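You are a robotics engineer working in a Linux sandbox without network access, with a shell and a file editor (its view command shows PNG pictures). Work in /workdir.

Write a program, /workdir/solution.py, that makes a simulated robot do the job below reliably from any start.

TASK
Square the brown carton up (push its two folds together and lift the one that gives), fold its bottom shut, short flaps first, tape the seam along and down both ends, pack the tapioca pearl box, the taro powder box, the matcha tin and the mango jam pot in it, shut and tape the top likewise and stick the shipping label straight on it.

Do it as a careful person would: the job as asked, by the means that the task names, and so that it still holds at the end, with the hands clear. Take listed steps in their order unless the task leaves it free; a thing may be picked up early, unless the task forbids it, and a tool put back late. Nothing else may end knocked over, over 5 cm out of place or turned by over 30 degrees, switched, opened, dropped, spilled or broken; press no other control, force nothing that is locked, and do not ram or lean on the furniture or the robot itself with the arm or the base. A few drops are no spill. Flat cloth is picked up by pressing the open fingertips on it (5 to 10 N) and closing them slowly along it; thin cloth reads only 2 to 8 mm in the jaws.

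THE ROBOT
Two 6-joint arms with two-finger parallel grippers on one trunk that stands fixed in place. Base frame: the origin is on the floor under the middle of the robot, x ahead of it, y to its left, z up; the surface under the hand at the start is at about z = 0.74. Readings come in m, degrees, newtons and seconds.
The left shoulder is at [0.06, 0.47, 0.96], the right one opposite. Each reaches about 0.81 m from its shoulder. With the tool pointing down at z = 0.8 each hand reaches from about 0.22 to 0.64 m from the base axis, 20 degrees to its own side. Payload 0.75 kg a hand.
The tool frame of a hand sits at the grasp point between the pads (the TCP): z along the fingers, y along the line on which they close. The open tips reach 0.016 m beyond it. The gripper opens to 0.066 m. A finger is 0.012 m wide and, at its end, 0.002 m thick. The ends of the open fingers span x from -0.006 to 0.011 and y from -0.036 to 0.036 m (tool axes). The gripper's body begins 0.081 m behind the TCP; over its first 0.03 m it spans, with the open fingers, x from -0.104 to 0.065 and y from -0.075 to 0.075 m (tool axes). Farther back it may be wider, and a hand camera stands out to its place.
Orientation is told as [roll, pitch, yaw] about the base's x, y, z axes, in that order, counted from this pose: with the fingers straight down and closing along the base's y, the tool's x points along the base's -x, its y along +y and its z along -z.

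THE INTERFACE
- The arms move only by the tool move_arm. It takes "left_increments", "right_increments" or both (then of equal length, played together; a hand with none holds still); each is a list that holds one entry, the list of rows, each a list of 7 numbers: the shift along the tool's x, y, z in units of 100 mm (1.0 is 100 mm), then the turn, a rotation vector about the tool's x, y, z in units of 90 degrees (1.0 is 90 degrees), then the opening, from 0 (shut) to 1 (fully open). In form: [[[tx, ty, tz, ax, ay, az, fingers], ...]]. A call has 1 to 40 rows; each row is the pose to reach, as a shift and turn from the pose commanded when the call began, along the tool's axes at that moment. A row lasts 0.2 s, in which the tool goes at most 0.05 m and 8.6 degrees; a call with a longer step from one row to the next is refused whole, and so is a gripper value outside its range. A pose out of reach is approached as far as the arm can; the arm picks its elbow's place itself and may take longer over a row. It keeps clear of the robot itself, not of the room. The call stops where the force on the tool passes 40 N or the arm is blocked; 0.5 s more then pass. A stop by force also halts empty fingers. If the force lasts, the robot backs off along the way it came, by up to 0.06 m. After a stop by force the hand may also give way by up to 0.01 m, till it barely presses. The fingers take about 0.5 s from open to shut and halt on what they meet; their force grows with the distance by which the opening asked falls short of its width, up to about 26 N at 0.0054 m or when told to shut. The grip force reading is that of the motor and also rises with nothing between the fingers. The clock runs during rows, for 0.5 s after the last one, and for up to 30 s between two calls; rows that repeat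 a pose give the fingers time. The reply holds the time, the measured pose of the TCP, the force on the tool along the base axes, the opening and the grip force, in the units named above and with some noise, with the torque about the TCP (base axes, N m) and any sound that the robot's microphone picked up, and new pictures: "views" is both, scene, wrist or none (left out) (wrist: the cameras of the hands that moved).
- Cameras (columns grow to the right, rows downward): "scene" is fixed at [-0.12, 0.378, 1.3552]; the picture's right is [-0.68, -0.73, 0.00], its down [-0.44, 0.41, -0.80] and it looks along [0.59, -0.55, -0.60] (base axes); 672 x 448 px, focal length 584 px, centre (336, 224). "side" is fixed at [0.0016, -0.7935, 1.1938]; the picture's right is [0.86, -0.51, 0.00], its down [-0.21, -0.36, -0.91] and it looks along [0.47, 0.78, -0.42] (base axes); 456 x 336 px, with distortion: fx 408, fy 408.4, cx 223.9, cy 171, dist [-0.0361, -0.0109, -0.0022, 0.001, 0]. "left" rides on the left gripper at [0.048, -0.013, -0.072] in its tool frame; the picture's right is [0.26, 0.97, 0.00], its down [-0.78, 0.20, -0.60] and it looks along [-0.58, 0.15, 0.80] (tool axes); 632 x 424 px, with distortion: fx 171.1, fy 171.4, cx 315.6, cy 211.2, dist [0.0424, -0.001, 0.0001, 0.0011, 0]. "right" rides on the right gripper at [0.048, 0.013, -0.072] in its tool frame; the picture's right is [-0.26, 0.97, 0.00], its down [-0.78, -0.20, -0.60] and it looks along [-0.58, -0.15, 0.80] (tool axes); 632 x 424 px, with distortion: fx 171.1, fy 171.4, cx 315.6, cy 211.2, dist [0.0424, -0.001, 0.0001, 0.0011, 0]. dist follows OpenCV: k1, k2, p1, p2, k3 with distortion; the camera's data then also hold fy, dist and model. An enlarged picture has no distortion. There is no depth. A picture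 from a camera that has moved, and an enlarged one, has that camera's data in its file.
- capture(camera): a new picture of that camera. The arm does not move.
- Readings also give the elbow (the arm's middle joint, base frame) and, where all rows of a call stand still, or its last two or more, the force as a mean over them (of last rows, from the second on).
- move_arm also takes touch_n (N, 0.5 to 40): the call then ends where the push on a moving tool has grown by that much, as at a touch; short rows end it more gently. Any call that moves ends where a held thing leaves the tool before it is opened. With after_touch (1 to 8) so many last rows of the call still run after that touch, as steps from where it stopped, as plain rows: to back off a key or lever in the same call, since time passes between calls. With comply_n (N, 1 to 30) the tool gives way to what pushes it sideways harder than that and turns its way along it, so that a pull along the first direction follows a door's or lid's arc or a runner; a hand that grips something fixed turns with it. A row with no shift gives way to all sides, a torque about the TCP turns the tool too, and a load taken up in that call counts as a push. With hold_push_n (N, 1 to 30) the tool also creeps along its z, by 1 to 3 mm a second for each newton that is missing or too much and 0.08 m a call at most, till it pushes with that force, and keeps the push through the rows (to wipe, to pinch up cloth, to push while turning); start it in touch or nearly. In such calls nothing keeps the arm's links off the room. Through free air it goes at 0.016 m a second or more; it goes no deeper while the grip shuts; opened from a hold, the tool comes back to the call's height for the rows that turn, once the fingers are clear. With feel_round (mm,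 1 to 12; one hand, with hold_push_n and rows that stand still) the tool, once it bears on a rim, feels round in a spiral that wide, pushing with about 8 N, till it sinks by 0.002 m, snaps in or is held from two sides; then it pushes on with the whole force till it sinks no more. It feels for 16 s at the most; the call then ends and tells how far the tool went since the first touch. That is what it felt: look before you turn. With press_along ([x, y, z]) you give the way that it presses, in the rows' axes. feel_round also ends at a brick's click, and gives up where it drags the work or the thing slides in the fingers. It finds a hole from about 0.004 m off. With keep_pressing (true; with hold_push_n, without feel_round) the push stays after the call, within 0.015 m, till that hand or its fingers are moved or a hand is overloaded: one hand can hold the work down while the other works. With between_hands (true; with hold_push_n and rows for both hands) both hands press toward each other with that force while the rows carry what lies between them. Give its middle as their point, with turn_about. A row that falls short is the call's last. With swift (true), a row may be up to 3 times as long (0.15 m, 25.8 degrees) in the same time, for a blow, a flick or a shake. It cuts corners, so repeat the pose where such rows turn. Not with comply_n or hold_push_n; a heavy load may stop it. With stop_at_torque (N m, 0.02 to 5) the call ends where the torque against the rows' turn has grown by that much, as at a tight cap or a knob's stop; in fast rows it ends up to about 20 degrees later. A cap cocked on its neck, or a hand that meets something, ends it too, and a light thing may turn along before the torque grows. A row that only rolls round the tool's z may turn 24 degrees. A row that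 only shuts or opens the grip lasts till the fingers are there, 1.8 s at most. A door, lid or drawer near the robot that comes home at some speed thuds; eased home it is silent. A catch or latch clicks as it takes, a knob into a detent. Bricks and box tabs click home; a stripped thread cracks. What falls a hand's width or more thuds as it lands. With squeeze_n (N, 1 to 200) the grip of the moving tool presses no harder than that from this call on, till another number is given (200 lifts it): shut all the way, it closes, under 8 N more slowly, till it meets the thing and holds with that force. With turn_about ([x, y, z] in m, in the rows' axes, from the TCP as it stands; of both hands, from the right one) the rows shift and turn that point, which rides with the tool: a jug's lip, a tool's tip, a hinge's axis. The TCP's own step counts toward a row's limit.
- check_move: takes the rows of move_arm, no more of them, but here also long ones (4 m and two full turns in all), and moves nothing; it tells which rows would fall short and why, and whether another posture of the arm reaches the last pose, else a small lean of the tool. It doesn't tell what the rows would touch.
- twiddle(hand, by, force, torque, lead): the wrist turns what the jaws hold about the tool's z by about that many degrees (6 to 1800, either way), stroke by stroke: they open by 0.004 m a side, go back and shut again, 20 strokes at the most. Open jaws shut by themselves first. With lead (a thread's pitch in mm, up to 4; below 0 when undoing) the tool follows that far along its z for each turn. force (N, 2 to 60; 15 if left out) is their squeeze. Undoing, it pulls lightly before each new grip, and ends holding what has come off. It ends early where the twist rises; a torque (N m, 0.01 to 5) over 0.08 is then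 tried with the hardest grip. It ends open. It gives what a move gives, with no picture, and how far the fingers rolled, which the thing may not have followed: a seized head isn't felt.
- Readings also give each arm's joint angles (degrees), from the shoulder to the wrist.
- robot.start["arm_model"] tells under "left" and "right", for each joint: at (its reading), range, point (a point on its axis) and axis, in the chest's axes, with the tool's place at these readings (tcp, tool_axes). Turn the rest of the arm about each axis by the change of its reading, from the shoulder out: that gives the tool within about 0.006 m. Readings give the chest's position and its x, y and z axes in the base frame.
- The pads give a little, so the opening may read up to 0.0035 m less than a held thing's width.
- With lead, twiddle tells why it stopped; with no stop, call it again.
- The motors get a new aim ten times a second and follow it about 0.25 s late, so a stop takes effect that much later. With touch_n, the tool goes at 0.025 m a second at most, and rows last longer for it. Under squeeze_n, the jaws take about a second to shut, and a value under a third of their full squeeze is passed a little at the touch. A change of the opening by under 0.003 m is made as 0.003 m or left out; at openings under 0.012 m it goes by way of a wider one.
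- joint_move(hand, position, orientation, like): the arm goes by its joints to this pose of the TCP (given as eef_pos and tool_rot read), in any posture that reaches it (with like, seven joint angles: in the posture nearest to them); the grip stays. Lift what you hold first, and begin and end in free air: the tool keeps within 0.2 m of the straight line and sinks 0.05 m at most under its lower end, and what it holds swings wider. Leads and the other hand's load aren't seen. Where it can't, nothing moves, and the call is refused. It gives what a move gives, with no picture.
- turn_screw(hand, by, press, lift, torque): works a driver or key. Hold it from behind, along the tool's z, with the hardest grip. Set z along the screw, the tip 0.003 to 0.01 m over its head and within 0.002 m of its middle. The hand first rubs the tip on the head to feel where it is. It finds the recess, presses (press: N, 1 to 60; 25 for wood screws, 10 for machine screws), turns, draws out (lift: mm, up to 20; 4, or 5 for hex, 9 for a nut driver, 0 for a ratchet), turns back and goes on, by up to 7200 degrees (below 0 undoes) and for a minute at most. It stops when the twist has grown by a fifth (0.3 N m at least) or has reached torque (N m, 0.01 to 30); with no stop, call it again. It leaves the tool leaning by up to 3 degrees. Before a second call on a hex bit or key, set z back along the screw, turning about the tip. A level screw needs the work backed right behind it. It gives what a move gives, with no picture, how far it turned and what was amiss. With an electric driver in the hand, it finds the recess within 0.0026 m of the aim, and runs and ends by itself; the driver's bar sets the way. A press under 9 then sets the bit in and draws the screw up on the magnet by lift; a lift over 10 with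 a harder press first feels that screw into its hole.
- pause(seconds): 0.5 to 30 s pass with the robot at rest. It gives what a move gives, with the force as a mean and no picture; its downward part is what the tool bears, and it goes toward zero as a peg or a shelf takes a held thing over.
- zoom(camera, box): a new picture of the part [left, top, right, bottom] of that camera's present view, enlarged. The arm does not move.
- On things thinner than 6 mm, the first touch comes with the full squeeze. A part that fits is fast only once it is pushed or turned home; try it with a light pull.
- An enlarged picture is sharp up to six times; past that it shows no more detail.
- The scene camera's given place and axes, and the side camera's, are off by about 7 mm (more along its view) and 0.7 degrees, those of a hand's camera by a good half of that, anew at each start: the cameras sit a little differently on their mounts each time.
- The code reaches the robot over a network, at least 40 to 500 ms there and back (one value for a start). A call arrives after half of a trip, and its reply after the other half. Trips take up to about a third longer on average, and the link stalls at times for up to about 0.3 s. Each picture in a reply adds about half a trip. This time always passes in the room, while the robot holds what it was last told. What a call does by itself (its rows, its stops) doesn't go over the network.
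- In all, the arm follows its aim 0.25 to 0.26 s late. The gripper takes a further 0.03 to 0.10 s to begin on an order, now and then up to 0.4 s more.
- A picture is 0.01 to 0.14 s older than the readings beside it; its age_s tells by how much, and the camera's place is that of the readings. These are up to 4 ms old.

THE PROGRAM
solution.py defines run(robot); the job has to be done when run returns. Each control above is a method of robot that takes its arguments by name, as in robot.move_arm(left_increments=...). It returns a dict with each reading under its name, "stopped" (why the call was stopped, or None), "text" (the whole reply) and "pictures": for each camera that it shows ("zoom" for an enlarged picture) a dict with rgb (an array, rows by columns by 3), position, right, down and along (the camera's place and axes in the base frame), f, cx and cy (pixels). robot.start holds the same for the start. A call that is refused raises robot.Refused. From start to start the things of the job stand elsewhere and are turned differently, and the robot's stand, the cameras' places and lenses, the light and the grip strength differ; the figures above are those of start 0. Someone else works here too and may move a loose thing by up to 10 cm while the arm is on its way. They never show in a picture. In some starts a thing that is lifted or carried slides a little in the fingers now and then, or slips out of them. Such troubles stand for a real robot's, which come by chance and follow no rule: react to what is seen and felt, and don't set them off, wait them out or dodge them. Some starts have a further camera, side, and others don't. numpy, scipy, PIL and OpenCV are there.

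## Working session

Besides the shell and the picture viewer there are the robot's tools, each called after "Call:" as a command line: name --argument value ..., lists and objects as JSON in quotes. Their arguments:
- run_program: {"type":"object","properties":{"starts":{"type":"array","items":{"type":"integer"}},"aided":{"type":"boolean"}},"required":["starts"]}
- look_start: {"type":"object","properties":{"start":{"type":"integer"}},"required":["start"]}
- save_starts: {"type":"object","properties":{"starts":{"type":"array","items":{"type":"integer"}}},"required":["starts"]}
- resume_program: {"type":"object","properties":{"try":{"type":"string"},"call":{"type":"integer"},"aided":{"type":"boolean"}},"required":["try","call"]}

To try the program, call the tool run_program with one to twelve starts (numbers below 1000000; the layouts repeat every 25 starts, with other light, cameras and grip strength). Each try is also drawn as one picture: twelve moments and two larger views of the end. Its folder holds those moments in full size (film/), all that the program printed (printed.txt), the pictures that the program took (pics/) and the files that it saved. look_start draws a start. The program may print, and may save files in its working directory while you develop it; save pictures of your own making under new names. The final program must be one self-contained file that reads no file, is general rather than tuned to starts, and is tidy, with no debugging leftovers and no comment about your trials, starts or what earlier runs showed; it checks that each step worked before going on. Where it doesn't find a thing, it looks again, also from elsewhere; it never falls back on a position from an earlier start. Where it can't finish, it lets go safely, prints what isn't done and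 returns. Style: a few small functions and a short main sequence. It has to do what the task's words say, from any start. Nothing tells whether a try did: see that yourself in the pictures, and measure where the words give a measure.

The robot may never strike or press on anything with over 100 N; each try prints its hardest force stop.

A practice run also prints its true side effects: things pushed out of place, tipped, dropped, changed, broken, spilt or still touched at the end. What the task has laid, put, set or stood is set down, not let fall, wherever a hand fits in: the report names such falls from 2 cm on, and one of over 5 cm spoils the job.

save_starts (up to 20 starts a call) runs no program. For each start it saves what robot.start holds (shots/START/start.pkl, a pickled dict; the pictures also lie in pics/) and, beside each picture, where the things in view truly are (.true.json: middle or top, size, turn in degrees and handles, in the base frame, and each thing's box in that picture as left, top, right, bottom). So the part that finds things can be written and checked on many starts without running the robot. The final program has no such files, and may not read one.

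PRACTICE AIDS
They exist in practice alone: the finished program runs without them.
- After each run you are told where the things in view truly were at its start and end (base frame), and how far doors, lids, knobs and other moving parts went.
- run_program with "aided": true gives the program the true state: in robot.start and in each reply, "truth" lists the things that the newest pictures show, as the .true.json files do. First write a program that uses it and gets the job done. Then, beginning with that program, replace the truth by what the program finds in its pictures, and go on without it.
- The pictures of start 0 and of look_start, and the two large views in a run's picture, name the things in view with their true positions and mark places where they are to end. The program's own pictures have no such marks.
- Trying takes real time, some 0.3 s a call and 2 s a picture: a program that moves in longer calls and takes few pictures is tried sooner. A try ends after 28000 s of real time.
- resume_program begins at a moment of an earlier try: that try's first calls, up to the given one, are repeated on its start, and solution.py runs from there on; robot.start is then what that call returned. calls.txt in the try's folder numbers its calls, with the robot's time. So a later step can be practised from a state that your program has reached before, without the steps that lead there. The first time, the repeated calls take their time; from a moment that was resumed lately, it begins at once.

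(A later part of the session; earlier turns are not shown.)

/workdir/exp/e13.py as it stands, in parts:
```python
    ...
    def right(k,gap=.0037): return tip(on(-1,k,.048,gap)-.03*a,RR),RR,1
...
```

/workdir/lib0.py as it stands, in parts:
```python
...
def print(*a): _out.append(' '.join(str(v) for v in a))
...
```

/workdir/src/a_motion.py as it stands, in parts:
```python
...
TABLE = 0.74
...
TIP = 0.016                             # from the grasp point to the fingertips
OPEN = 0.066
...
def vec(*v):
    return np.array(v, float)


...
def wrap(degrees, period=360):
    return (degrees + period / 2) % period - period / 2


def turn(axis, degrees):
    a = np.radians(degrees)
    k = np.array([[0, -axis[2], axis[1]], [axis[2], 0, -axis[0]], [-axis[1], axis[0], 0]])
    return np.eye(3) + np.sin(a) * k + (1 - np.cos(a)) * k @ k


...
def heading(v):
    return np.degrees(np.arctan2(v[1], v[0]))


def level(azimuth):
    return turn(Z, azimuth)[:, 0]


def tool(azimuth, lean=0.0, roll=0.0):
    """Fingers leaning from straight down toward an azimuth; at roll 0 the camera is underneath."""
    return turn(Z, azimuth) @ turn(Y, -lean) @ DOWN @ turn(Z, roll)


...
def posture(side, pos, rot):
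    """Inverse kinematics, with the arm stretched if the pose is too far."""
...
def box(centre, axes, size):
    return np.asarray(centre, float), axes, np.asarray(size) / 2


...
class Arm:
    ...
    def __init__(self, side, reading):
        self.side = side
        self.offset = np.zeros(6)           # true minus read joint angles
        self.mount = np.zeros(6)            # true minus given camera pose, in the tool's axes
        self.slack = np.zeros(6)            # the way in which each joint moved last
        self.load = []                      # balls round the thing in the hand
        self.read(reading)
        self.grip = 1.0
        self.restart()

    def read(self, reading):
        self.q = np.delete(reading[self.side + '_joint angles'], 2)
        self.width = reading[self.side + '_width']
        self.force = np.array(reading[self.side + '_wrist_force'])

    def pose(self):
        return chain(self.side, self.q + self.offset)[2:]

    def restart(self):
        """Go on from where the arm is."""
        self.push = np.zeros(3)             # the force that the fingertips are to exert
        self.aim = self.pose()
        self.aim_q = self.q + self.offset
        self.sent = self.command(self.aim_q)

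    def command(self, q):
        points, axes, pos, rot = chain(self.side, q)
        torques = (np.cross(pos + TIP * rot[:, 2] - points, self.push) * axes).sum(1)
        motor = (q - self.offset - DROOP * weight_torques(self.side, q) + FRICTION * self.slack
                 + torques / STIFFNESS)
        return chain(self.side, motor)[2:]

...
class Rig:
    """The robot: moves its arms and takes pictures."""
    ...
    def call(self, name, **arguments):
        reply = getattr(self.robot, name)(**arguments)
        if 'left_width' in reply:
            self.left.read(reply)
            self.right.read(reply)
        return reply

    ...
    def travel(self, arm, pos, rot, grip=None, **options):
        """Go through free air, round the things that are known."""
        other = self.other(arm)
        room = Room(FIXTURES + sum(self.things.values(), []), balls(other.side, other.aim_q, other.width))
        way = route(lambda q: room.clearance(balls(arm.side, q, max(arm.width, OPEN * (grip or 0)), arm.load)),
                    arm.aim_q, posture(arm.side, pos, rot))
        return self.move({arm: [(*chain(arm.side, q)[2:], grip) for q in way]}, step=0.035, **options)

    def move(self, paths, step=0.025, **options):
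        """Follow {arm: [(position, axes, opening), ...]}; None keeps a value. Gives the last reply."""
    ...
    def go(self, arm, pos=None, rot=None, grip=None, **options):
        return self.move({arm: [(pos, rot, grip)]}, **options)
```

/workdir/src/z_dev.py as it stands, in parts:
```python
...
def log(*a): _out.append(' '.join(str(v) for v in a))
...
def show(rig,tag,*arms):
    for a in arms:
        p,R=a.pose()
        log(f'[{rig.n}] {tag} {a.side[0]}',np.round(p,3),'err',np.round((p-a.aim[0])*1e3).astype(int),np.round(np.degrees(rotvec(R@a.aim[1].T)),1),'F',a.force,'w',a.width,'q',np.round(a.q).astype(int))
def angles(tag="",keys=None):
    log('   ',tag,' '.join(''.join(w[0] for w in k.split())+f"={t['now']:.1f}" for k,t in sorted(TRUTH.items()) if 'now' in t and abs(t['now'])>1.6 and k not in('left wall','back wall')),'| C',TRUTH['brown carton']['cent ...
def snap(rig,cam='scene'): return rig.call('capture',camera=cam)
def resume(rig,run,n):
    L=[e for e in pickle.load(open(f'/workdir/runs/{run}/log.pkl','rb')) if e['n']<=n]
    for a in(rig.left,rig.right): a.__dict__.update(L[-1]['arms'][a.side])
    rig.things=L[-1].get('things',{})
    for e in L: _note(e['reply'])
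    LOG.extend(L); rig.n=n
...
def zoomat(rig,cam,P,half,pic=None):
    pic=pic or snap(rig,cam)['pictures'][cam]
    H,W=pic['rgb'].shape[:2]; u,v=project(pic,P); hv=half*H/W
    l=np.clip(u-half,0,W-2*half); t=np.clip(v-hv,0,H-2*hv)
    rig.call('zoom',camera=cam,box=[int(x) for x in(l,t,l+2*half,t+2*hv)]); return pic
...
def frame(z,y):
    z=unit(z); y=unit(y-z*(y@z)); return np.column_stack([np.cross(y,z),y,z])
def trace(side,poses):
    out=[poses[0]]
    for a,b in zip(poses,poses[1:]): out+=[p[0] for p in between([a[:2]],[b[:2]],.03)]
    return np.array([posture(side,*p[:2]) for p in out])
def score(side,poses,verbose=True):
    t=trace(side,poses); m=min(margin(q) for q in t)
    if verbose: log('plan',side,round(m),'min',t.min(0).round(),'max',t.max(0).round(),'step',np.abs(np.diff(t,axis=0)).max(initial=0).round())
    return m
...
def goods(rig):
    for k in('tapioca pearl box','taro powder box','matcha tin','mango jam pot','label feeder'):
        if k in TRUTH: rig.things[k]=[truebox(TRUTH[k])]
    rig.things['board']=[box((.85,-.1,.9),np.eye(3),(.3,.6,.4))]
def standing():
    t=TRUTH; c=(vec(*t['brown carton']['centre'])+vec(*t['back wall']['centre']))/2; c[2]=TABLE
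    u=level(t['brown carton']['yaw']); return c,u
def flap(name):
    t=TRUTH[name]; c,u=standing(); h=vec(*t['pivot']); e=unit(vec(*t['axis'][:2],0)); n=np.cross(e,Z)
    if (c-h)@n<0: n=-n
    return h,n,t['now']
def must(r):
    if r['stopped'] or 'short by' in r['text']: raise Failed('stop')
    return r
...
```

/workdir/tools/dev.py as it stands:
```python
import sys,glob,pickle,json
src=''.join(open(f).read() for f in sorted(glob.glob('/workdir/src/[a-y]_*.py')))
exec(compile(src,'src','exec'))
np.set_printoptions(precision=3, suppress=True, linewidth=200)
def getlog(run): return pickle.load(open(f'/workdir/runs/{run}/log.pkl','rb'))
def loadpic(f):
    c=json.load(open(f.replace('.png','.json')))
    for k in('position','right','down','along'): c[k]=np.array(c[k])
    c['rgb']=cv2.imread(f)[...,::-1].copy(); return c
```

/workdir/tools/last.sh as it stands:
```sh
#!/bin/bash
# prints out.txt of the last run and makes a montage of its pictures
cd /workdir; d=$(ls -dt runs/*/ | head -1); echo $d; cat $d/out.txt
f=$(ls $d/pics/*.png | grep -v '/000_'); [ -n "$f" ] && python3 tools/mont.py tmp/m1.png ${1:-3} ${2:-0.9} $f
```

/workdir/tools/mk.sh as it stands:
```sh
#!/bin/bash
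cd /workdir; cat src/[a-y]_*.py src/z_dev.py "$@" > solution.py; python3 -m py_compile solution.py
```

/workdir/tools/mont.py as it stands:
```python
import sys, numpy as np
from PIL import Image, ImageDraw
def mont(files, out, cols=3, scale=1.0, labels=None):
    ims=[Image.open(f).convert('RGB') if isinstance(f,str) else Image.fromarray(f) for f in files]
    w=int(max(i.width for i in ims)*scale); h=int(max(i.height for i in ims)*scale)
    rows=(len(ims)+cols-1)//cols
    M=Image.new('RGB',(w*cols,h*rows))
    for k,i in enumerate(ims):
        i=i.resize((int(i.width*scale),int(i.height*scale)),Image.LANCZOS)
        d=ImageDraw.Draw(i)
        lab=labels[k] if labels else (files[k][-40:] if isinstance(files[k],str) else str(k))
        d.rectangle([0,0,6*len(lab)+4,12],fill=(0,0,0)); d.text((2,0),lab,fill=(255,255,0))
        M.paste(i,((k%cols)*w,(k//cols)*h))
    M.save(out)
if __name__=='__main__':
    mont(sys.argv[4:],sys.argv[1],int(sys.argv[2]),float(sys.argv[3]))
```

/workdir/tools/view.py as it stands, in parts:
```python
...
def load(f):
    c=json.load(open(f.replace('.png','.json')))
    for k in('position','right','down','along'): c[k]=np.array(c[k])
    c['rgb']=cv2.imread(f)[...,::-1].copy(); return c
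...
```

View /workdir/tmp/m1.png

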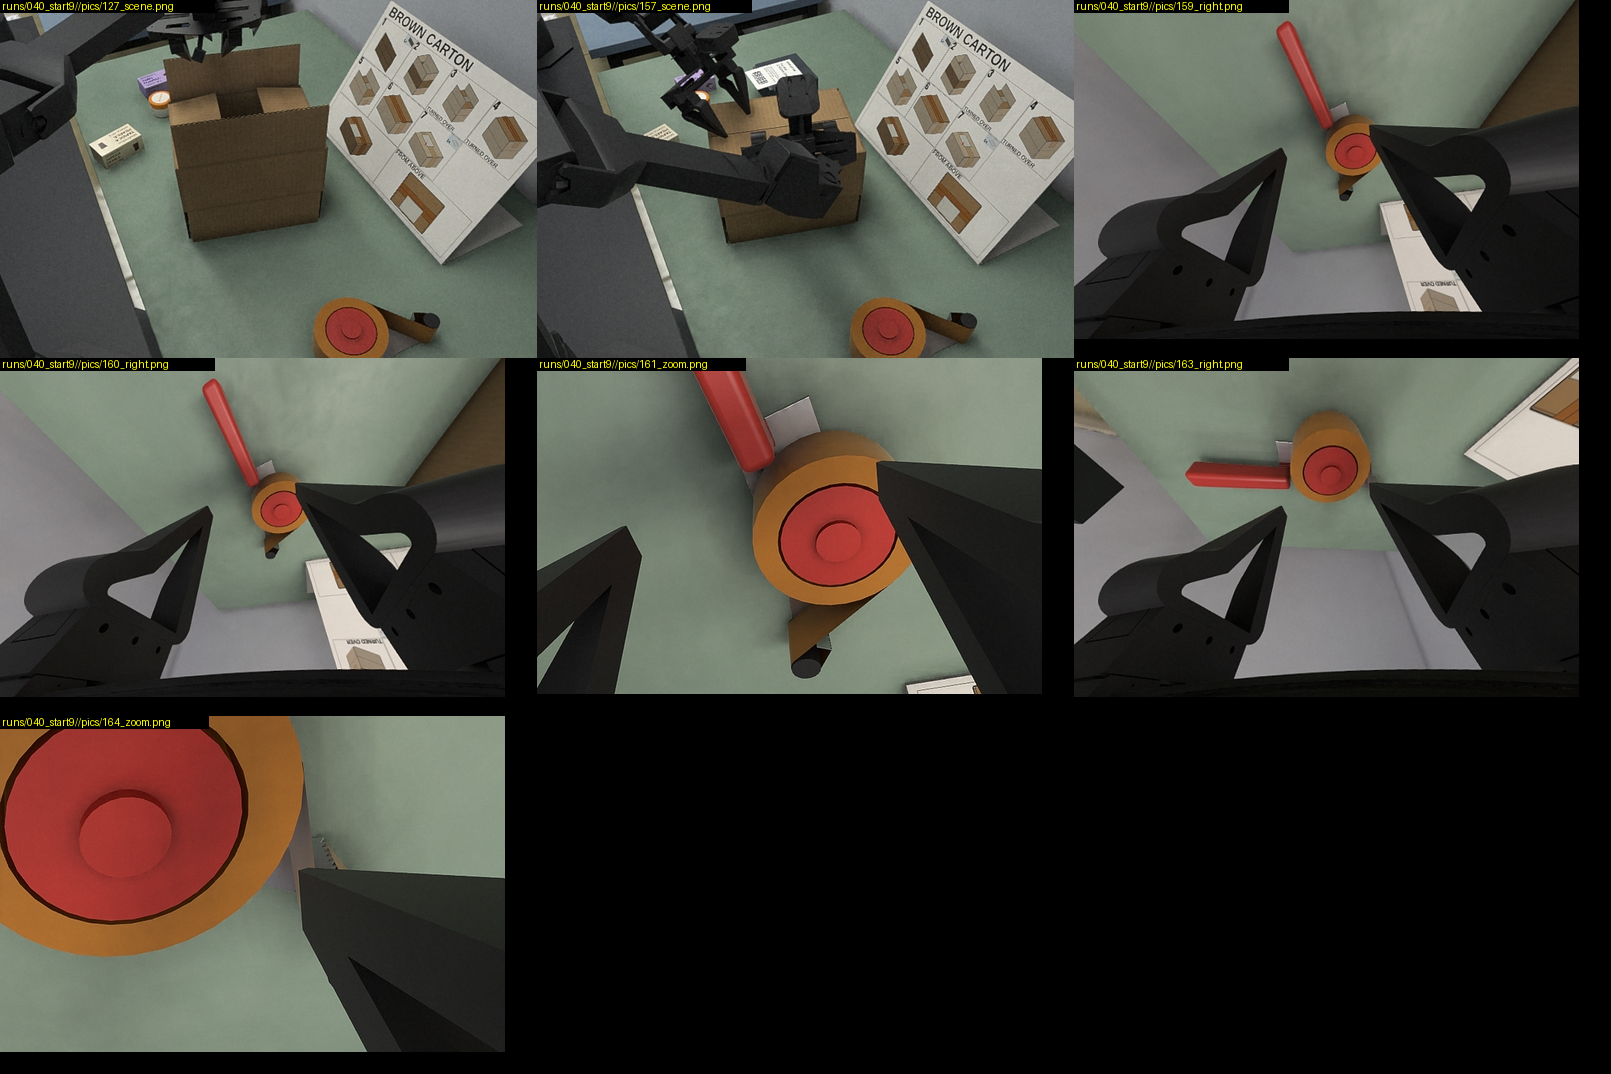

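```bash
cd /workdir
ls runs/040_start9/pics; ls tmp; python3 - <<'EOF'
import pickle
L=pickle.load(open('/workdir/runs/040_start9/log.pkl','rb'))
for t in L[-1]['reply'].get('truth',[])+L[-3]['reply'].get('truth',[])+L[-2]['reply'].get('truth',[]):
    if 'gun' in t['name'] or 'tape' in t['name']: print(t)
EOF
```

```text
127_scene.json
127_scene.png
157_scene.json
157_scene.png
159_right.json
159_right.png
160_right.json
160_right.png
161_zoom.json
161_zoom.png
163_right.json
163_right.png
164_zoom.json
164_zoom.png
006_start3.png
006_start9.png
calib.pkl
m1.png
m2.png
{'name': 'red tape gun', 'centre': [0.414, -0.516, 0.769], 'size': [0.307, 0.125, 0.058], 'yaw': 10.0, 'tilt': 0, 'foot_top_z': [0.74, 0.798], 'handles': [[0.325, -0.549, 0.769]]}
{'name': 'red tape gun', 'centre': [0.414, -0.516, 0.769], 'size': [0.307, 0.125, 0.058], 'yaw': 10.0, 'tilt': 0, 'foot_top_z': [0.74, 0.798], 'handles': [[0.325, -0.549, 0.769]]}
{'name': 'red tape gun', 'centre': [0.414, -0.516, 0.769], 'size': [0.307, 0.125, 0.058], 'yaw': 10.0, 'tilt': 0, 'foot_top_z': [0.74, 0.798], 'handles': [[0.325, -0.549, 0.769]]}
```

```bash
cd /workdir; python3 - <<'EOF'
s=open('src/a_motion.py').read()
s=s.replace("""        self.load = []                      # balls round the thing in the hand
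""","""        self.load = []                      # balls round the thing in the hand
        self.weight = 0.0, np.zeros(3)      # its weight and its middle, in the tool's axes
        self.point = TIP * Z                # where the tool pushes, in its own axes
""")
s=s.replace("""        torques = (np.cross(pos + TIP * rot[:, 2] - points, self.push) * axes).sum(1)
""","""        weight, middle = self.weight
        torques = sum((np.cross(pos + rot @ at - points, force) * axes).sum(1)
                      for at, force in ((self.point, self.push), (middle, weight * Z)))
""").replace("# the force that the fingertips are to exert","# the force that the tool is to exert")
open('src/a_motion.py','w').write(s)
EOF
cat > exp/gunlib.py <<'EOF'
HINGE=.1865
GRASP=vec(.035,0,-.005); GR=tool(0,30); ROLLER=vec(.227,-.032,0)
def gunpose(roller,a,beta):
    b=np.cross(Z,a); u=np.cos(np.radians(beta))*a-np.sin(np.radians(beta))*Z
    G=np.column_stack([u,np.cross(-b,u),-b]); return roller+G@(GRASP-ROLLER),G@GR
def ingun(p): return GR.T@(vec(*p)-GRASP)
def gunerr(rig,tag):
    snap(rig,'right'); t=TRUTH['red tape gun']; p,Rm=rig.right.pose(); G=Rm@GR.T; o=p-G@GRASP
    log('   gun',tag,'handle',np.round(G.T@(vec(*t['handles'][0])-o)*1e3),'centre',np.round(G.T@(vec(*t['centre'])-o)*1e3))
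def take_gun(rig):
    R=rig.right; t=TRUTH['red tape gun']; G=turn(Z,t['yaw']); p=vec(*t['handles'][0])+G@GRASP; Rm=G@GR
    must(rig.travel(R,p+.09*Z,Rm,.8)); gunerr(rig,'before'); f0=R.force; must(rig.go(R,p,step=.012)); gunerr(rig,'at'); rig.go(R,grip=0); show(rig,'gripped',R)
    R.weight=(3.,ingun((.11,.01,0))); rig.go(R,p+.09*Z,step=.012); show(rig,'lifted',R); log('F0',f0); gunerr(rig,'lifted')
    R.load=[(*ingun(q[:3]),q[3]) for q in((.122,.026,0,.06),(.185,-.015,0,.035),(.222,-.025,0,.033),(-.045,0,0,.022),(0,0,0,.022))]
    R.point=ingun(ROLLER); return p,Rm
EOF
cat > exp/e15.py <<'EOF'
def main(rig):
    resume(rig,'040_start9',122); L,R=rig.left,rig.right
    c,a=standing(); a=-a; b=np.cross(Z,a); top=c+(HINGE+.0035)*Z
    rig.things['carton']=[box(c+.095*Z,turn(Z,heading(a)),(.247,.177,.19))]
    take_gun(rig)
    far=top+.1235*a; r=.012
    P=[gunpose(far+.05*a-.05*Z,a,100),gunpose(far+r*a-.05*Z,a,100),gunpose(far+r*Z,a,90),gunpose(top+r*Z,a,80),gunpose(top-.1235*a+r*Z,a,40),gunpose(top-.1355*a-.05*Z,a,30),gunpose(top-.1355*a-.05*Z,a,60)]
    score('right',P)
    for p in P: log(posture('right',*p).round())
    must(rig.travel(R,*P[0])); show(rig,'ready',R); gunerr(rig,'ready'); zoomat(rig,'scene',far,130)
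EOF
tools/mk.sh exp/gunlib.py exp/e15.py; tail -8 runs/040_start9/calls.txt
```

```text
118 292.7 s capture
119 298.1 s move_arm
120 298.4 s capture
121 299.0 s capture
122 299.6 s zoom
123 303.7 s move_arm
124 304.1 s capture
125 304.6 s zoom
```

```bash
cd /workdir; sed -i "s/'040_start9',122/'040_start9',120/" exp/e15.py; tools/mk.sh exp/gunlib.py exp/e15.py
```

```text
(no output)
```

Call:
resume_program --try "040_start9" --call 120 --aided true

```text
start 9: the program ran to its end; ended at 312 s after 7 calls; force stops 0; side effects: parcel back bottom is still touched; parcel front bottom is still touched; parcel gun is still touched; picture: runs/041_start9/film.png
truly, at the start (base frame, m): brown carton middle [0.39, -0.105, 0.742], turned -90.0 degrees; tapioca pearl box middle [0.25, 0.088, 0.76], turned -162.0 degrees; brown carton inside top [0.345, -0.105, 0.828], turned -90.0 degrees; taro powder box middle [0.399, 0.269, 0.758], turned 6.0 degrees; matcha tin middle [0.445, 0.09, 0.76], turned -90.0 degrees; mango jam pot middle [0.379, 0.181, 0.76], turned -120.0 degrees; shipping label middle [0.555, 0.14, 0.815], turned -90.0 degrees; brown carton left bottom flap middle [0.3, -0.07, 0.749], turned to 0.0 degrees (shut 90.0, open 0.0); brown carton front bottom flap middle [0.296, -0.105, 0.742], turned to 0.0 degrees (shut 90.0, open 0.0); brown carton left wall middle [0.39, -0.07, 0.749], turned to 2.0 degrees (shut 90.0, open 0.0); label feeder middle [0.581, 0.14, 0.777], turned -90.0 degrees; brown carton back bottom flap middle [0.296, -0.275, 0.752], turned to 0.0 degrees (shut 90.0, open 0.0); brown carton left top flap middle [0.48, -0.07, 0.749], turned to 0.0 degrees (shut 90.0, open 0.0); brown carton back wall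 middle [0.39, -0.275, 0.752], turned to 178.0 degrees (shut 90.0, open 0.0); brown carton front top flap middle [0.484, -0.105, 0.742], turned to 0.0 degrees (shut 90.0, open 0.0); brown carton right bottom flap middle [0.3, -0.31, 0.745], turned to -0.0 degrees (shut 90.0, open 0.0)
truly, at the end (base frame, m): brown carton middle [0.462, -0.076, 0.876], turned 165.0 degrees; tapioca pearl box middle [0.25, 0.088, 0.76], turned -162.0 degrees; brown carton inside top [0.44, -0.16, 0.921], turned 165.0 degrees; taro powder box middle [0.399, 0.269, 0.758], turned 6.0 degrees; matcha tin middle [0.445, 0.09, 0.76], turned -90.0 degrees; mango jam pot middle [0.379, 0.181, 0.76], turned -120.0 degrees; shipping label middle [0.555, 0.14, 0.815], turned -90.0 degrees; brown carton right bottom flap middle [0.364, -0.14, 0.922], turned to 92.0 degrees (shut 90.0, open 0.0); brown carton front bottom flap middle [0.451, -0.118, 0.927], turned to 90.4 degrees (shut 90.0, open 0.0); brown carton right wall middle [0.323, -0.129, 0.876], turned to 90.4 degrees (shut 90.0, open 0.0); red tape gun middle [0.418, -0.517, 0.854], turned 10.0 degrees; brown carton back bottom flap middle [0.43, -0.203, 0.927], turned to 90.4 degrees (shut 90.0, open 0.0); brown carton back wall middle [0.418, -0.244, 0.876], turned to 89.6 degrees (shut 90.0, open 0.0); brown carton left bottom flap middle [0.516, -0.181, 0.921], turned to 92.3 degrees (shut 90.0, open 0.0); brown carton right top flap middle [0.323, -0.129, 0.786], turned to -0.0 degrees (shut 90.0, open 0.0); brown carton front top flap middle [0.463, -0.074, 0.783], turned to -3.6 degrees (shut 90.0, open 0.0)
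truly, parts that move: brown carton left bottom flap turns from 90 (shut) to 0 (open) degrees: 0 at the start, 0 to 92.3 on the way, 92.3 at the end; brown carton front bottom flap turns from 90 (shut) to 0 (open) degrees: 0 at the start, 0 to 90.4 on the way, 90.4 at the end; brown carton left wall turns from 90 (shut) to 0 (open) degrees: 2 at the start, 2 to 90.4 on the way, 90.3 at the end; brown carton back bottom flap turns from 90 (shut) to 0 (open) degrees: 0 at the start, -0.2 to 90.4 on the way, 90.4 at the end; brown carton left top flap turns from 90 (shut) to 0 (open) degrees: 0 at the start, 0 to 1.1 on the way, 1.1 at the end; brown carton back wall turns from 90 (shut) to 0 (open) degrees: 178 at the start, 89.5 to 178 on the way, 89.6 at the end; brown carton front top flap turns from 90 (shut) to 0 (open) degrees: 0 at the start, -4.5 to 0.3 on the way, -3.6 at the end; brown carton right bottom flap turns from 90 (shut) to 0 (open) degrees: -0 at the start, -0 to 92.6 on the way, 92 at the end
```

```bash
cd /workdir; tools/last.sh 3 0.7
```

```text
runs/041_start9/
   gun before handle [ -1.   1. -92.] centre [ 92.  18. -92.]
   gun at handle [ 4. -2.  2.] centre [97. 15.  3.]
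[125] gripped r [ 0.356 -0.542  0.762] err [-3  1 -2] [0.2 0.4 0.1] F [-1.5 -0.2  1.9] w 0.0218 q [ -24   18  149  123   20 -156]
[126] lifted r [ 0.359 -0.543  0.854] err [0 0 0] [0.1 0.1 0.2] F [ 1.  -1.  -6.2] w 0.0218 q [-24  -5 146  52  21 -82]
F0 [ 2.6 -1.4 -0.6]
   gun lifted handle [ 5. -1.  6.] centre [97. 15. -5.]
plan right -9 min [   8.  -22.   11. -112.    8. -156.] max [ 95.  60. 140.  58.  85. 164.] step 320.0
[  8.  60.  11.  57.  85. 126.]
[  9.  46.  38.  58.  77. 117.]
[ 12.  30.  52.  54.  71. 112.]
[ 26.  -1.  96.  54.  48. 100.]
[  85.  -20.  131.  -88.   32. -134.]
[  95.   -6.  140. -112.   50. -106.]
[  67.  -20.  132.  -63.    8. -148.]
Traceback (most recent call last):
  File "solution.py", line 339, in run
    try: main(rig)
         ~~~~^^^^^
  File "solution.py", line 415, in main
    must(rig.travel(R,*P[0])); show(rig,'ready',R); gunerr(rig,'ready'); zoomat(rig,'scene',far,130)
         ~~~~~~~~~~^^^^^^^^^
  File "solution.py", line 253, in travel
    way = route(lambda q: room.clearance(balls(arm.side, q, max(arm.width, OPEN * (grip or 0)), arm.load)),
  File "solution.py", line 167, in route
    raise Failed('a pose is out of reach')
<run_path>.Failed: a pose is out of reach
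```

```bash
cd /workdir; cat > tmp/s1.py <<'EOF'
exec(open('/workdir/tools/dev.py').read())
exec(open('/workdir/src/z_dev.py').read().split("def zoomat")[1].join(["def zoomat",""]))
ROLLER=vec(.227,-.032,0)
def path(c,yaw,lean,gu,H,bmid):
    a=level(yaw); b=np.cross(Z,a); GR=tool(0,lean); GRASP=vec(gu,0,-.005); top=vec(*c,TABLE+H); r=.012
    def gp(roller,beta):
        u=np.cos(np.radians(beta))*a-np.sin(np.radians(beta))*Z
        G=np.column_stack([u,np.cross(-b,u),-b]); return roller+G@(GRASP-ROLLER),G@GR
    far=top+.1235*a
    return [gp(far+.035*a-.05*Z,96),gp(far+r*a-.05*Z,96),gp(far+r*(Z+a),96),gp(top+r*Z,bmid),gp(top-.1355*a+r*Z,42),gp(top-.1355*a-.05*Z,42),gp(top-.1355*a-.05*Z,60),gp(top-.18*a-.05*Z,60)]
for c in((.42,-.14),(.38,-.12),(.38,-.16)):
 for yaw in(0,-10,-20,-30):
  out=[]
  for lean in(20,30,40,50):
    s=''
    for H in(.19,.107):
        t=trace('right',path(c,yaw,lean,.035,H,80)); s+=f' {t[:,2].min():3.0f}/{t[:,4].min():2.0f}/{np.abs(t[:,5]).max():3.0f}'
    out.append(s)
  print(c,yaw,' |'.join(out))
EOF
python3 tmp/s1.py
```

```text
(0.42, -0.14) 0   11/ 7/122  22/29/104 |  11/ 5/160  11/13/119 |  11/14/175  11/ 2/163 |  11/30/179  11/14/176
(0.42, -0.14) -10   43/ 5/112  55/24/ 96 |  19/ 6/167  47/ 8/107 |  11/22/173  35/ 9/161 |  11/37/175  11/24/175
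(0.42, -0.14) -20   64/ 1/115  74/18/ 91 |  52/15/176  68/ 2/107 |  35/30/177  58/15/174 |  11/45/178  45/30/177
(0.42, -0.14) -30   79/ 3/178  89/14/ 97 |  70/19/180  83/ 4/153 |  58/35/180  74/19/175 |  41/50/180  63/35/177
(0.38, -0.12) 0   37/ 5/112  51/26/ 96 |  11/ 6/169  42/10/106 |  11/20/178  28/ 7/180 |  11/34/180  11/20/177
(0.38, -0.12) -10   60/ 2/114  70/21/ 91 |  48/13/169  64/ 5/105 |  28/28/172  55/12/161 |  11/42/175  41/27/172
(0.38, -0.12) -20   76/ 2/156  86/16/ 92 |  66/18/176  80/ 1/164 |  54/33/177  71/17/179 |  36/47/178  60/33/179
(0.38, -0.12) -30   89/ 5/176  99/12/101 |  80/21/179  93/ 6/154 |  70/37/179  84/21/173 |  57/52/180  75/37/176
(0.38, -0.16) 0   44/ 5/125  56/24/ 92 |  27/ 5/178  49/ 7/105 |  11/21/174  40/ 4/153 |  11/36/179  18/20/175
(0.38, -0.16) -10   64/ 4/119  73/21/ 88 |  53/14/177  68/ 4/106 |  38/28/178  60/13/174 |  11/42/176  49/27/174
(0.38, -0.16) -20   78/ 4/124  88/17/ 91 |  69/17/171  82/ 4/108 |  58/32/177  75/16/168 |  43/47/179  65/31/175
(0.38, -0.16) -30   91/ 6/145 101/13/ 98 |  83/21/169  95/ 4/158 |  73/36/174  87/20/175 |  61/50/176  78/35/177
```

```bash
cd /workdir; cat > tmp/lay.py <<'EOF'
import json,glob,numpy as np,cv2
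S=380; W=320; H=420
def px(p): return (int((p[0]-.05)*S),int((.45-p[1])*S*.9/ .9))
ims=[]
for s in range(25):
    T={}
    for k in (s,s+25):
        for f in glob.glob(f'/workdir/shots/{k}/pics/*.true.json'):
            for t in json.load(open(f))['things']:
                if k==s or 'gun' in t['name']: T[t['name']]=t
    im=np.full((H,W,3),255,np.uint8)
    for x in np.arange(.1,.9,.1): cv2.line(im,px((x,.45)),px((x,-.7)),(230,230,230))
    for y in np.arange(-.6,.5,.1): cv2.line(im,px((0,y)),px((.9,y)),(230,230,230) if abs(y)>.01 else (170,170,170))
    def rect(c,yaw,x0,x1,y0,y1,col,th=1):
        a=np.radians(yaw); u=np.array([np.cos(a),np.sin(a)]); v=np.array([-u[1],u[0]])
        cv2.polylines(im,[np.array([px(np.array(c[:2])+i*u+j*v) for i,j in((x0,y0),(x1,y0),(x1,y1),(x0,y1))])],True,col,th)
    for n,t in T.items():
        if n=='brown carton': rect(t['centre'],t['yaw'],-.12,.29,-.1365,.1365,(40,90,160),2)
        elif 'size' in t and 'centre' in t:
            a,b=t['size'][:2]; rect(t['centre'],t['yaw'],-a/2,a/2,-b/2,b/2,(0,0,255) if 'gun' in n else (0,0,0) if 'label' in n else (0,150,0),2)
    rect((.39,-.14),-20,-.1235,.1235,-.0885,.0885,(255,100,0))
    cv2.putText(im,str(s),(5,20),0,.7,(0,0,0),2); ims.append(im)
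cv2.imwrite('/workdir/tmp/m2.png',cv2.resize(np.vstack([np.hstack((ims+ims[:3])[i*7:i*7+7]) for i in range(4)]),None,fx=.7,fy=.7,interpolation=cv2.INTER_AREA))
EOF
python3 tmp/lay.py
```

```text
(no output)
```

View /workdir/tmp/m2.png

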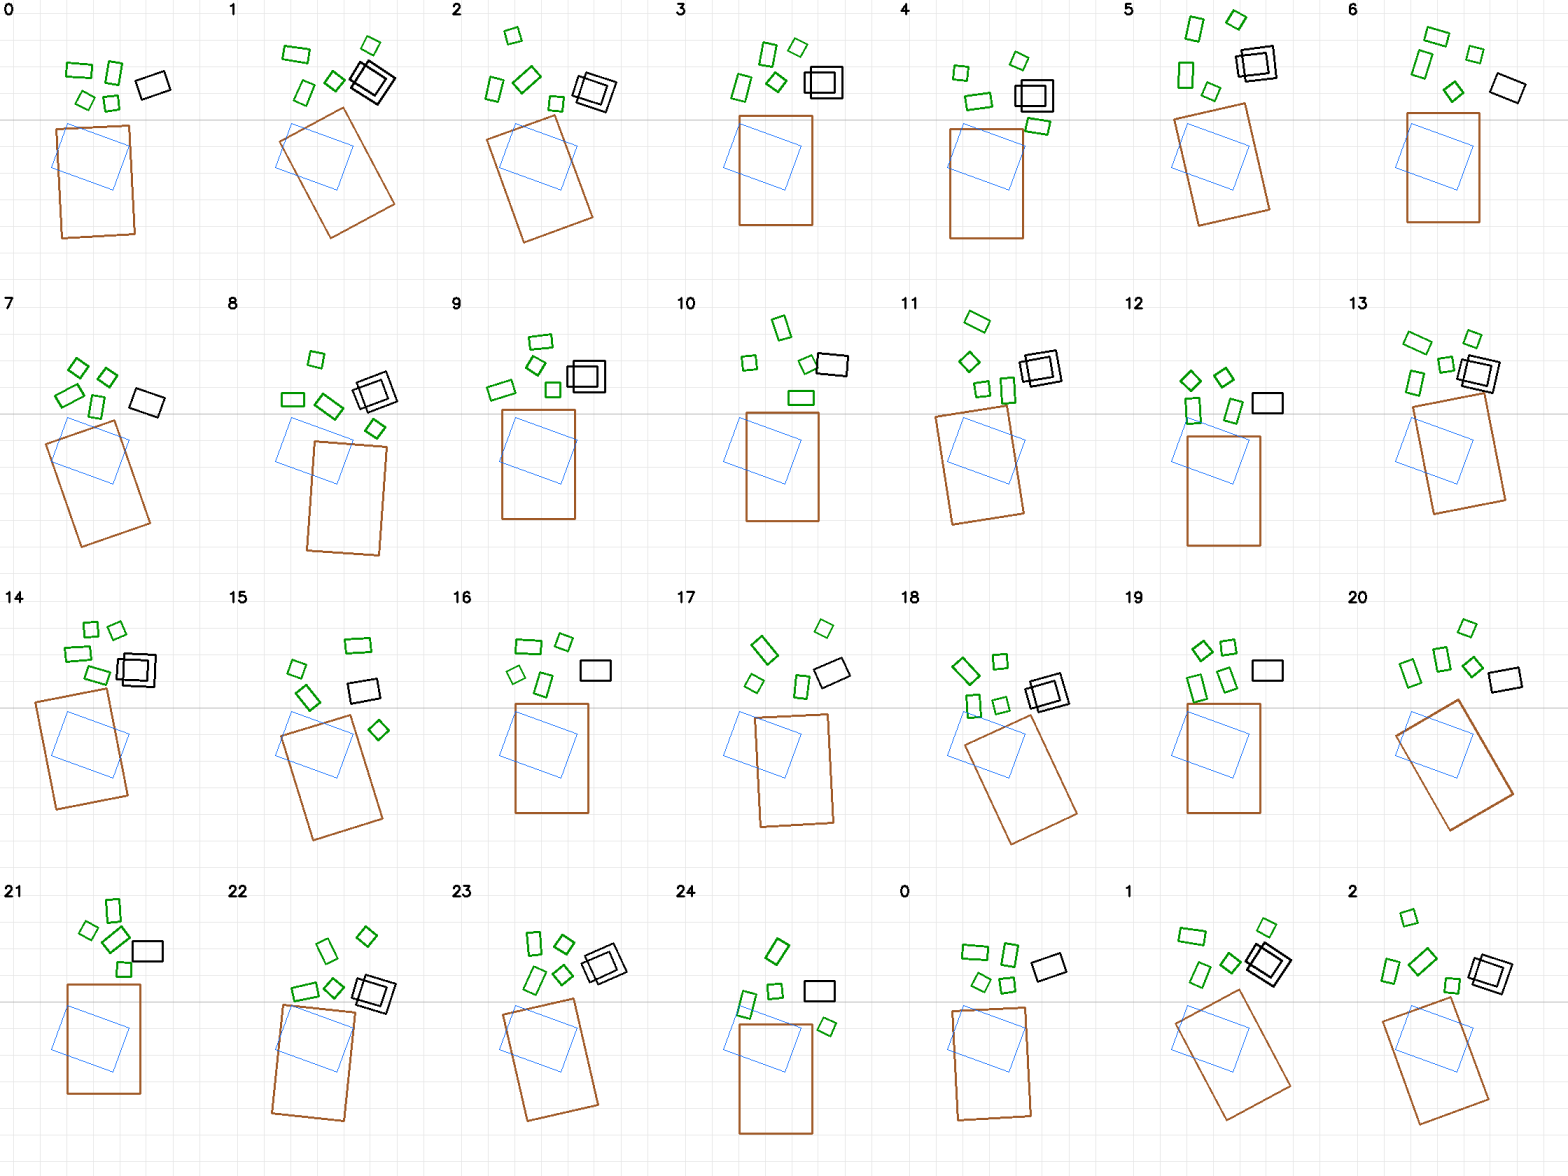

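```bash
cd /workdir; cat > src/d_steps.py <<'EOF'


# ---------------------------------------------------------------- the carton's flaps

LENGTH, WIDTH, HEIGHT, FLAP, CARD = 0.24, 0.17, 0.1, 0.0865, 0.0035


class Place:
    """A level frame. Poses in it are given by the fingertips."""

    def __init__(self, centre, yaw):
        self.centre, self.yaw, self.axes = np.array(centre, float), yaw, turn(Z, yaw)

    def at(self, *point):
        return self.centre + self.axes @ point

    def pose(self, tips, rot, grip=None):
        return self.at(*(tips - TIP * rot[:, 2])), self.axes @ rot, grip


def fold_short_flap(rig, rim, end):
    """Pinch the flap and turn it, which can't skew the carton; then crease it with one finger."""
    arm, upright = rig.right, tool(90, 30)
    hinge = vec(end * LENGTH / 2, 0.03, -CARD)

    def bend(angle):
        return turn(Y, -end * angle)

    def pinch(angle, reach=0.052):
        return rim.pose(hinge + bend(angle) @ vec(end * CARD / 2, 0, reach), bend(angle) @ upright)

    def press(angle, lean=0, width=0.048):
        tips = hinge + bend(angle) @ vec(end * CARD, 0, 0.052) - bend(lean) @ X * end * width / 2
        return rim.pose(tips, bend(lean) @ upright, width / OPEN)

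    rig.travel(arm, *pinch(0, 0.11)[:2], 1)
    rig.move({arm: [pinch(0)]}, step=0.012)
    rig.go(arm, grip=0)
    rig.move({arm: [pinch(angle) for angle in range(8, 57, 8)]}, step=0.015)
    rig.move({arm: [pinch(57)] + [press(56 + 18 * t ** 0.7, 56 * (1 - t), 0.01 + 0.038 * min(1, 1.3 * t))
                                  for t in np.arange(1, 13) / 12]})
    rig.move({arm: [press(angle) for angle in range(84, 139, 9)]}, step=0.012)
    rig.call('pause', seconds=12)
    rig.move({arm: [press(angle) for angle in range(124, 67, -14)]})
    rig.go(arm, arm.aim[0] + 0.1 * Z)


def fold_short_flaps(rig, rim):
    """The left hand bears on the edge of a long flap, so that the carton stays where it is."""
    pos, rot, _ = rim.pose(vec(0, 0.064, FLAP + 0.0065), tool(-90, 85))
    rig.travel(rig.left, pos + 0.03 * Z, rot, 1)
    rig.go(rig.left, pos, step=0.01)
    rig.left.push = -14 * Z
    rig.go(rig.left)
    for end in (1, -1):
        fold_short_flap(rig, rim, end)
    rig.left.push = 0 * Z
    rig.go(rig.left, pos + 0.03 * Z)


def on_flap(side, angle, gap=CARD, reach=0.06):
    """A point on the outside of the left (1) or right (-1) long flap."""
    return side * WIDTH / 2 * Y + turn(X, side * angle) @ vec(0, side * gap, reach)


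def beside(rim, side, *point, **options):
    return rim.pose(on_flap(side, *point, **options), tool(-90 * side, 70), 1)


def push_long_flap(rig, rim, arm, side):
    """One hand folds the flap while the other takes up its push."""
    other = rig.other(arm)
    for angle in (0, 20, 40, 60, 80, 88):
        push = turn(X, side * angle) @ Y * -side * 7.5 * (angle > 0)
        arm.push, other.push = rim.axes @ push, rim.axes @ Y * -push[1]
        rig.move({arm: [beside(rim, side, angle)], other: [(None, None, None)]}, step=0.008)
    other.push = 0 * Z


def fold_long_flaps(rig, rim):
    """Ends with the left hand holding both flaps shut."""
    left, right = rig.left, rig.right

    def wedge(height, grip):
        return rim.pose(vec(0, -0.008, height), tool(90, 6), grip)

    def astride(angle, gap=CARD):
        rot = tool(-40, 40)
        return rim.pose(on_flap(1, angle, gap) - 0.05 * X - OPEN / 2 * rot[:, 1], rot, 1)

    # The short flaps would jam the first long one: the right fingers spread between them and hold them down.
    rig.travel(left, *beside(rim, 1, 0, 0.03))
    rig.travel(right, *wedge(0.11, 0.5))
    rig.move({right: [wedge(-0.006, 0.5)]}, step=0.015)
    rig.go(right, grip=1)
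    rig.move({right: [wedge(-0.02, 1)]}, step=0.005)
    push_long_flap(rig, rim, left, 1)
    rig.go(right, grip=0.5)
    rig.move({right: [wedge(0.11, 0.5)]})
    rig.travel(right, *beside(rim, -1, 0, 0.03))
    left.push = 0 * Z
    rig.move({left: [beside(rim, 1, *point) for point in
                     ((75,), (60,), (45,), (20, 0.01), (0, 0.02, 0.02), (0, 0.015, -0.012), (0, 0.005, -0.012))]})
    push_long_flap(rig, rim, right, -1)
    right.push = -12 * Z
    rig.move({left: [beside(rim, 1, 0, 0.03, -0.012), beside(rim, 1, 0, 0.025, 0.05), astride(40, 0.02)],
              right: [beside(rim, -1, 90)] * 3})
    left.push = -6 * Z
    rig.move({left: [astride(angle) for angle in range(50, 91, 10)]}, step=0.01)
    left.push, right.push = -18 * Z, 0 * Z
    rig.go(left)
    rig.move({right: [beside(rim, -1, 90, 0.05, 0.01)]})
EOF
cat >> src/z_dev.py <<'EOF'
STRICT=[True]
_move=Rig.move
def _devmove(self,*a,**k):
    r=_move(self,*a,**k)
    return must(r) if STRICT[0] and 'touch_n' not in k else r
Rig.move=_devmove
def truerim(rig,H):
    snap(rig); c,u=standing(); rim=Place(c+H*Z,wrap(heading(u),180))
    rig.things['carton']=[box(c+(H+FLAP)/2*Z,rim.axes,(.26,.18,H+FLAP))]; return rim
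EOF
sed -i 's/GR=tool(0,30)/GR=tool(0,35,180)/; s/GRASP=vec(.035,0,-.005)/GRASP=vec(.035,0,-.004)/' exp/gunlib.py
python3 - <<'EOF'
s=open('/workdir/exp/gunlib.py').read()
s=s.replace("""rig.go(R,p+.09*Z,step=.012); show(rig,'lifted',R); log('F0',f0); gunerr(rig,'lifted')
""","""nose=p+G@(vec(.24,0,-.029)-GRASP)
    tilt=lambda k:(nose+turn(G@Y,k)@(p-nose),turn(G@Y,k)@Rm,None)
    score('right',[tilt(k) for k in range(0,61,10)])
    rig.go(R,p+.09*Z,step=.012); show(rig,'lifted',R); gunerr(rig,'lifted'); rig.call('pause',seconds=5); gunerr(rig,'5s')
""")
open('/workdir/exp/gunlib.py','w').write(s)
EOF
cat > exp/e15.py <<'EOF'
def main(rig):
    resume(rig,'028_start9',61); L,R=rig.left,rig.right; goods(rig)
    snap(rig); c,u=standing(); T=turn(Z,wrap(162-heading(u))); p,Rm=R.aim; p2=vec(.39,-.14,0)+T@((p-c)*[1,1,0])+(TABLE+.2465)*Z
    rig.go(R,p2+.02*Z,T@Rm,step=.015); rig.go(R,p2,step=.01); rig.go(R,grip=.6); rig.go(R,p2+.07*Z); angles('placed')
    rim=truerim(rig,HINGE); fold_short_flaps(rig,rim); angles('short')
    rim=truerim(rig,HINGE); fold_long_flaps(rig,rim); angles('long'); show(rig,'',L)
    rim=truerim(rig,HINGE); a=rim.axes@X; top=rim.at(0,0,CARD)
    rig.things['carton']=[box(rim.at(0,0,-.093),rim.axes,(.247,.177,.19))]
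    take_gun(rig)
    far=top+.1235*a; r=.012
    P=[gunpose(far+.04*a-.05*Z,a,96),gunpose(far+r*a-.05*Z,a,96),gunpose(far+r*Z,a,96),gunpose(top+r*Z,a,90),gunpose(top-.1235*a+r*Z,a,42),gunpose(top-.1355*a-.05*Z,a,42),gunpose(top-.1355*a-.05*Z,a,60)]
    score('right',P)
    rig.travel(R,*P[0]); show(rig,'ready',R); gunerr(rig,'ready'); zoomat(rig,'scene',far,130); snap(rig,'left')
EOF
tools/mk.sh exp/gunlib.py exp/e15.py
```

```text
(no output)
```

Call:
resume_program --try "028_start9" --call 61 --aided true

```text
start 9: the program ran to its end; ended at 193 s after 18 calls; force stops 0; side effects: parcel left bottom is still touched; parcel front bottom is still touched; picture: runs/042_start9/film.png
truly, at the start (base frame, m): brown carton middle [0.39, -0.105, 0.742], turned -90.0 degrees; tapioca pearl box middle [0.25, 0.088, 0.76], turned -162.0 degrees; brown carton inside top [0.345, -0.105, 0.828], turned -90.0 degrees; taro powder box middle [0.399, 0.269, 0.758], turned 6.0 degrees; matcha tin middle [0.445, 0.09, 0.76], turned -90.0 degrees; mango jam pot middle [0.379, 0.181, 0.76], turned -120.0 degrees; shipping label middle [0.555, 0.14, 0.815], turned -90.0 degrees; brown carton left bottom flap middle [0.3, -0.07, 0.749], turned to 0.0 degrees (shut 90.0, open 0.0); brown carton front bottom flap middle [0.296, -0.105, 0.742], turned to 0.0 degrees (shut 90.0, open 0.0); brown carton left wall middle [0.39, -0.07, 0.749], turned to 2.0 degrees (shut 90.0, open 0.0); label feeder middle [0.581, 0.14, 0.777], turned -90.0 degrees; brown carton back bottom flap middle [0.296, -0.275, 0.752], turned to 0.0 degrees (shut 90.0, open 0.0); brown carton left top flap middle [0.48, -0.07, 0.749], turned to 0.0 degrees (shut 90.0, open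 0.0); brown carton back wall middle [0.39, -0.275, 0.752], turned to 178.0 degrees (shut 90.0, open 0.0); brown carton front top flap middle [0.484, -0.105, 0.742], turned to 0.0 degrees (shut 90.0, open 0.0); brown carton right bottom flap middle [0.3, -0.31, 0.745], turned to -0.0 degrees (shut 90.0, open 0.0)
truly, at the end (base frame, m): brown carton middle [0.418, -0.084, 0.874], turned 159.0 degrees; tapioca pearl box middle [0.25, 0.088, 0.76], turned -162.0 degrees; brown carton inside top [0.388, -0.165, 0.92], turned 159.0 degrees; taro powder box middle [0.399, 0.269, 0.758], turned 6.0 degrees; matcha tin middle [0.445, 0.09, 0.76], turned -90.0 degrees; mango jam pot middle [0.379, 0.181, 0.76], turned -120.0 degrees; shipping label middle [0.555, 0.14, 0.815], turned -90.0 degrees; brown carton left bottom flap middle [0.461, -0.183, 0.954], turned to 42.6 degrees (shut 90.0, open 0.0); brown carton front bottom flap middle [0.421, -0.077, 0.967], turned to -9.1 degrees (shut 90.0, open 0.0); brown carton left wall middle [0.485, -0.201, 0.875], turned to 77.4 degrees (shut 90.0, open 0.0); brown carton back bottom flap middle [0.324, -0.229, 0.97], turned to 0.0 degrees (shut 90.0, open 0.0); brown carton right bottom flap middle [0.258, -0.113, 0.965], turned to 0.4 degrees (shut 90.0, open 0.0); brown carton back wall middle [0.324, -0.23, 0.876], turned to 102.6 degrees (shut 90.0, open 0.0); brown carton left top flap middle [0.483, -0.202, 0.785], turned to 1.2 degrees (shut 90.0, open 0.0); brown carton front top flap middle [0.422, -0.074, 0.782], turned to -16.2 degrees (shut 90.0, open 0.0); brown carton right wall middle [0.257, -0.114, 0.875], turned to 77.4 degrees (shut 90.0, open 0.0)
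truly, parts that move: brown carton left bottom flap turns from 90 (shut) to 0 (open) degrees: 0 at the start, 0 to 53 on the way, 42.6 at the end; brown carton front bottom flap turns from 90 (shut) to 0 (open) degrees: 0 at the start, -9.3 to 0 on the way, -9.1 at the end; brown carton left wall turns from 90 (shut) to 0 (open) degrees: 2 at the start, 2 to 86.6 on the way, 77.4 at the end; brown carton back bottom flap turns from 90 (shut) to 0 (open) degrees: 0 at the start, -2.5 to 1.4 on the way, 0 at the end; brown carton left top flap turns from 90 (shut) to 0 (open) degrees: 0 at the start, 0 to 1.3 on the way, 1.2 at the end; brown carton back wall turns from 90 (shut) to 0 (open) degrees: 178 at the start, 93.4 to 178 on the way, 102.6 at the end; brown carton front top flap turns from 90 (shut) to 0 (open) degrees: 0 at the start, -16.5 to 0.3 on the way, -16.2 at the end; brown carton right bottom flap turns from 90 (shut) to 0 (open) degrees: -0 at the start, -0 to 0.4 on the way, 0.4 at the end
```

```bash
cd /workdir; tools/last.sh 3 0.7
```

```text
runs/042_start9/
    placed rw=81.8 | C [0.433, -0.062, 0.876] 161.0 90
[79] STOP stopped in row 5 (right hand): the held thing left the tool; the commanded pose is now the measured one
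Traceback (most recent call last):
  File "solution.py", line 451, in run
    try: main(rig)
         ~~~~^^^^^
  File "solution.py", line 534, in main
    rim=truerim(rig,HINGE); fold_short_flaps(rig,rim); angles('short')
                            ~~~~~~~~~~~~~~~~^^^^^^^^^
  File "solution.py", line 357, in fold_short_flaps
    fold_short_flap(rig, rim, end)
    ~~~~~~~~~~~~~~~^^^^^^^^^^^^^^^
  File "solution.py", line 345, in fold_short_flap
    rig.move({arm: [press(angle) for angle in range(124, 67, -14)]})
    ~~~~~~~~^^^^^^^^^^^^^^^^^^^^^^^^^^^^^^^^^^^^^^^^^^^^^^^^^^^^^^^^
  File "solution.py", line 507, in _devmove
    return must(r) if STRICT[0] and 'touch_n' not in k else r
           ~~~~^^^
  File "solution.py", line 489, in must
    if r['stopped'] or 'short by' in r['text']: raise Failed('stop')
                                                ^^^^^^^^^^^^^^^^^^^^
<run_path>.Failed: stop
```

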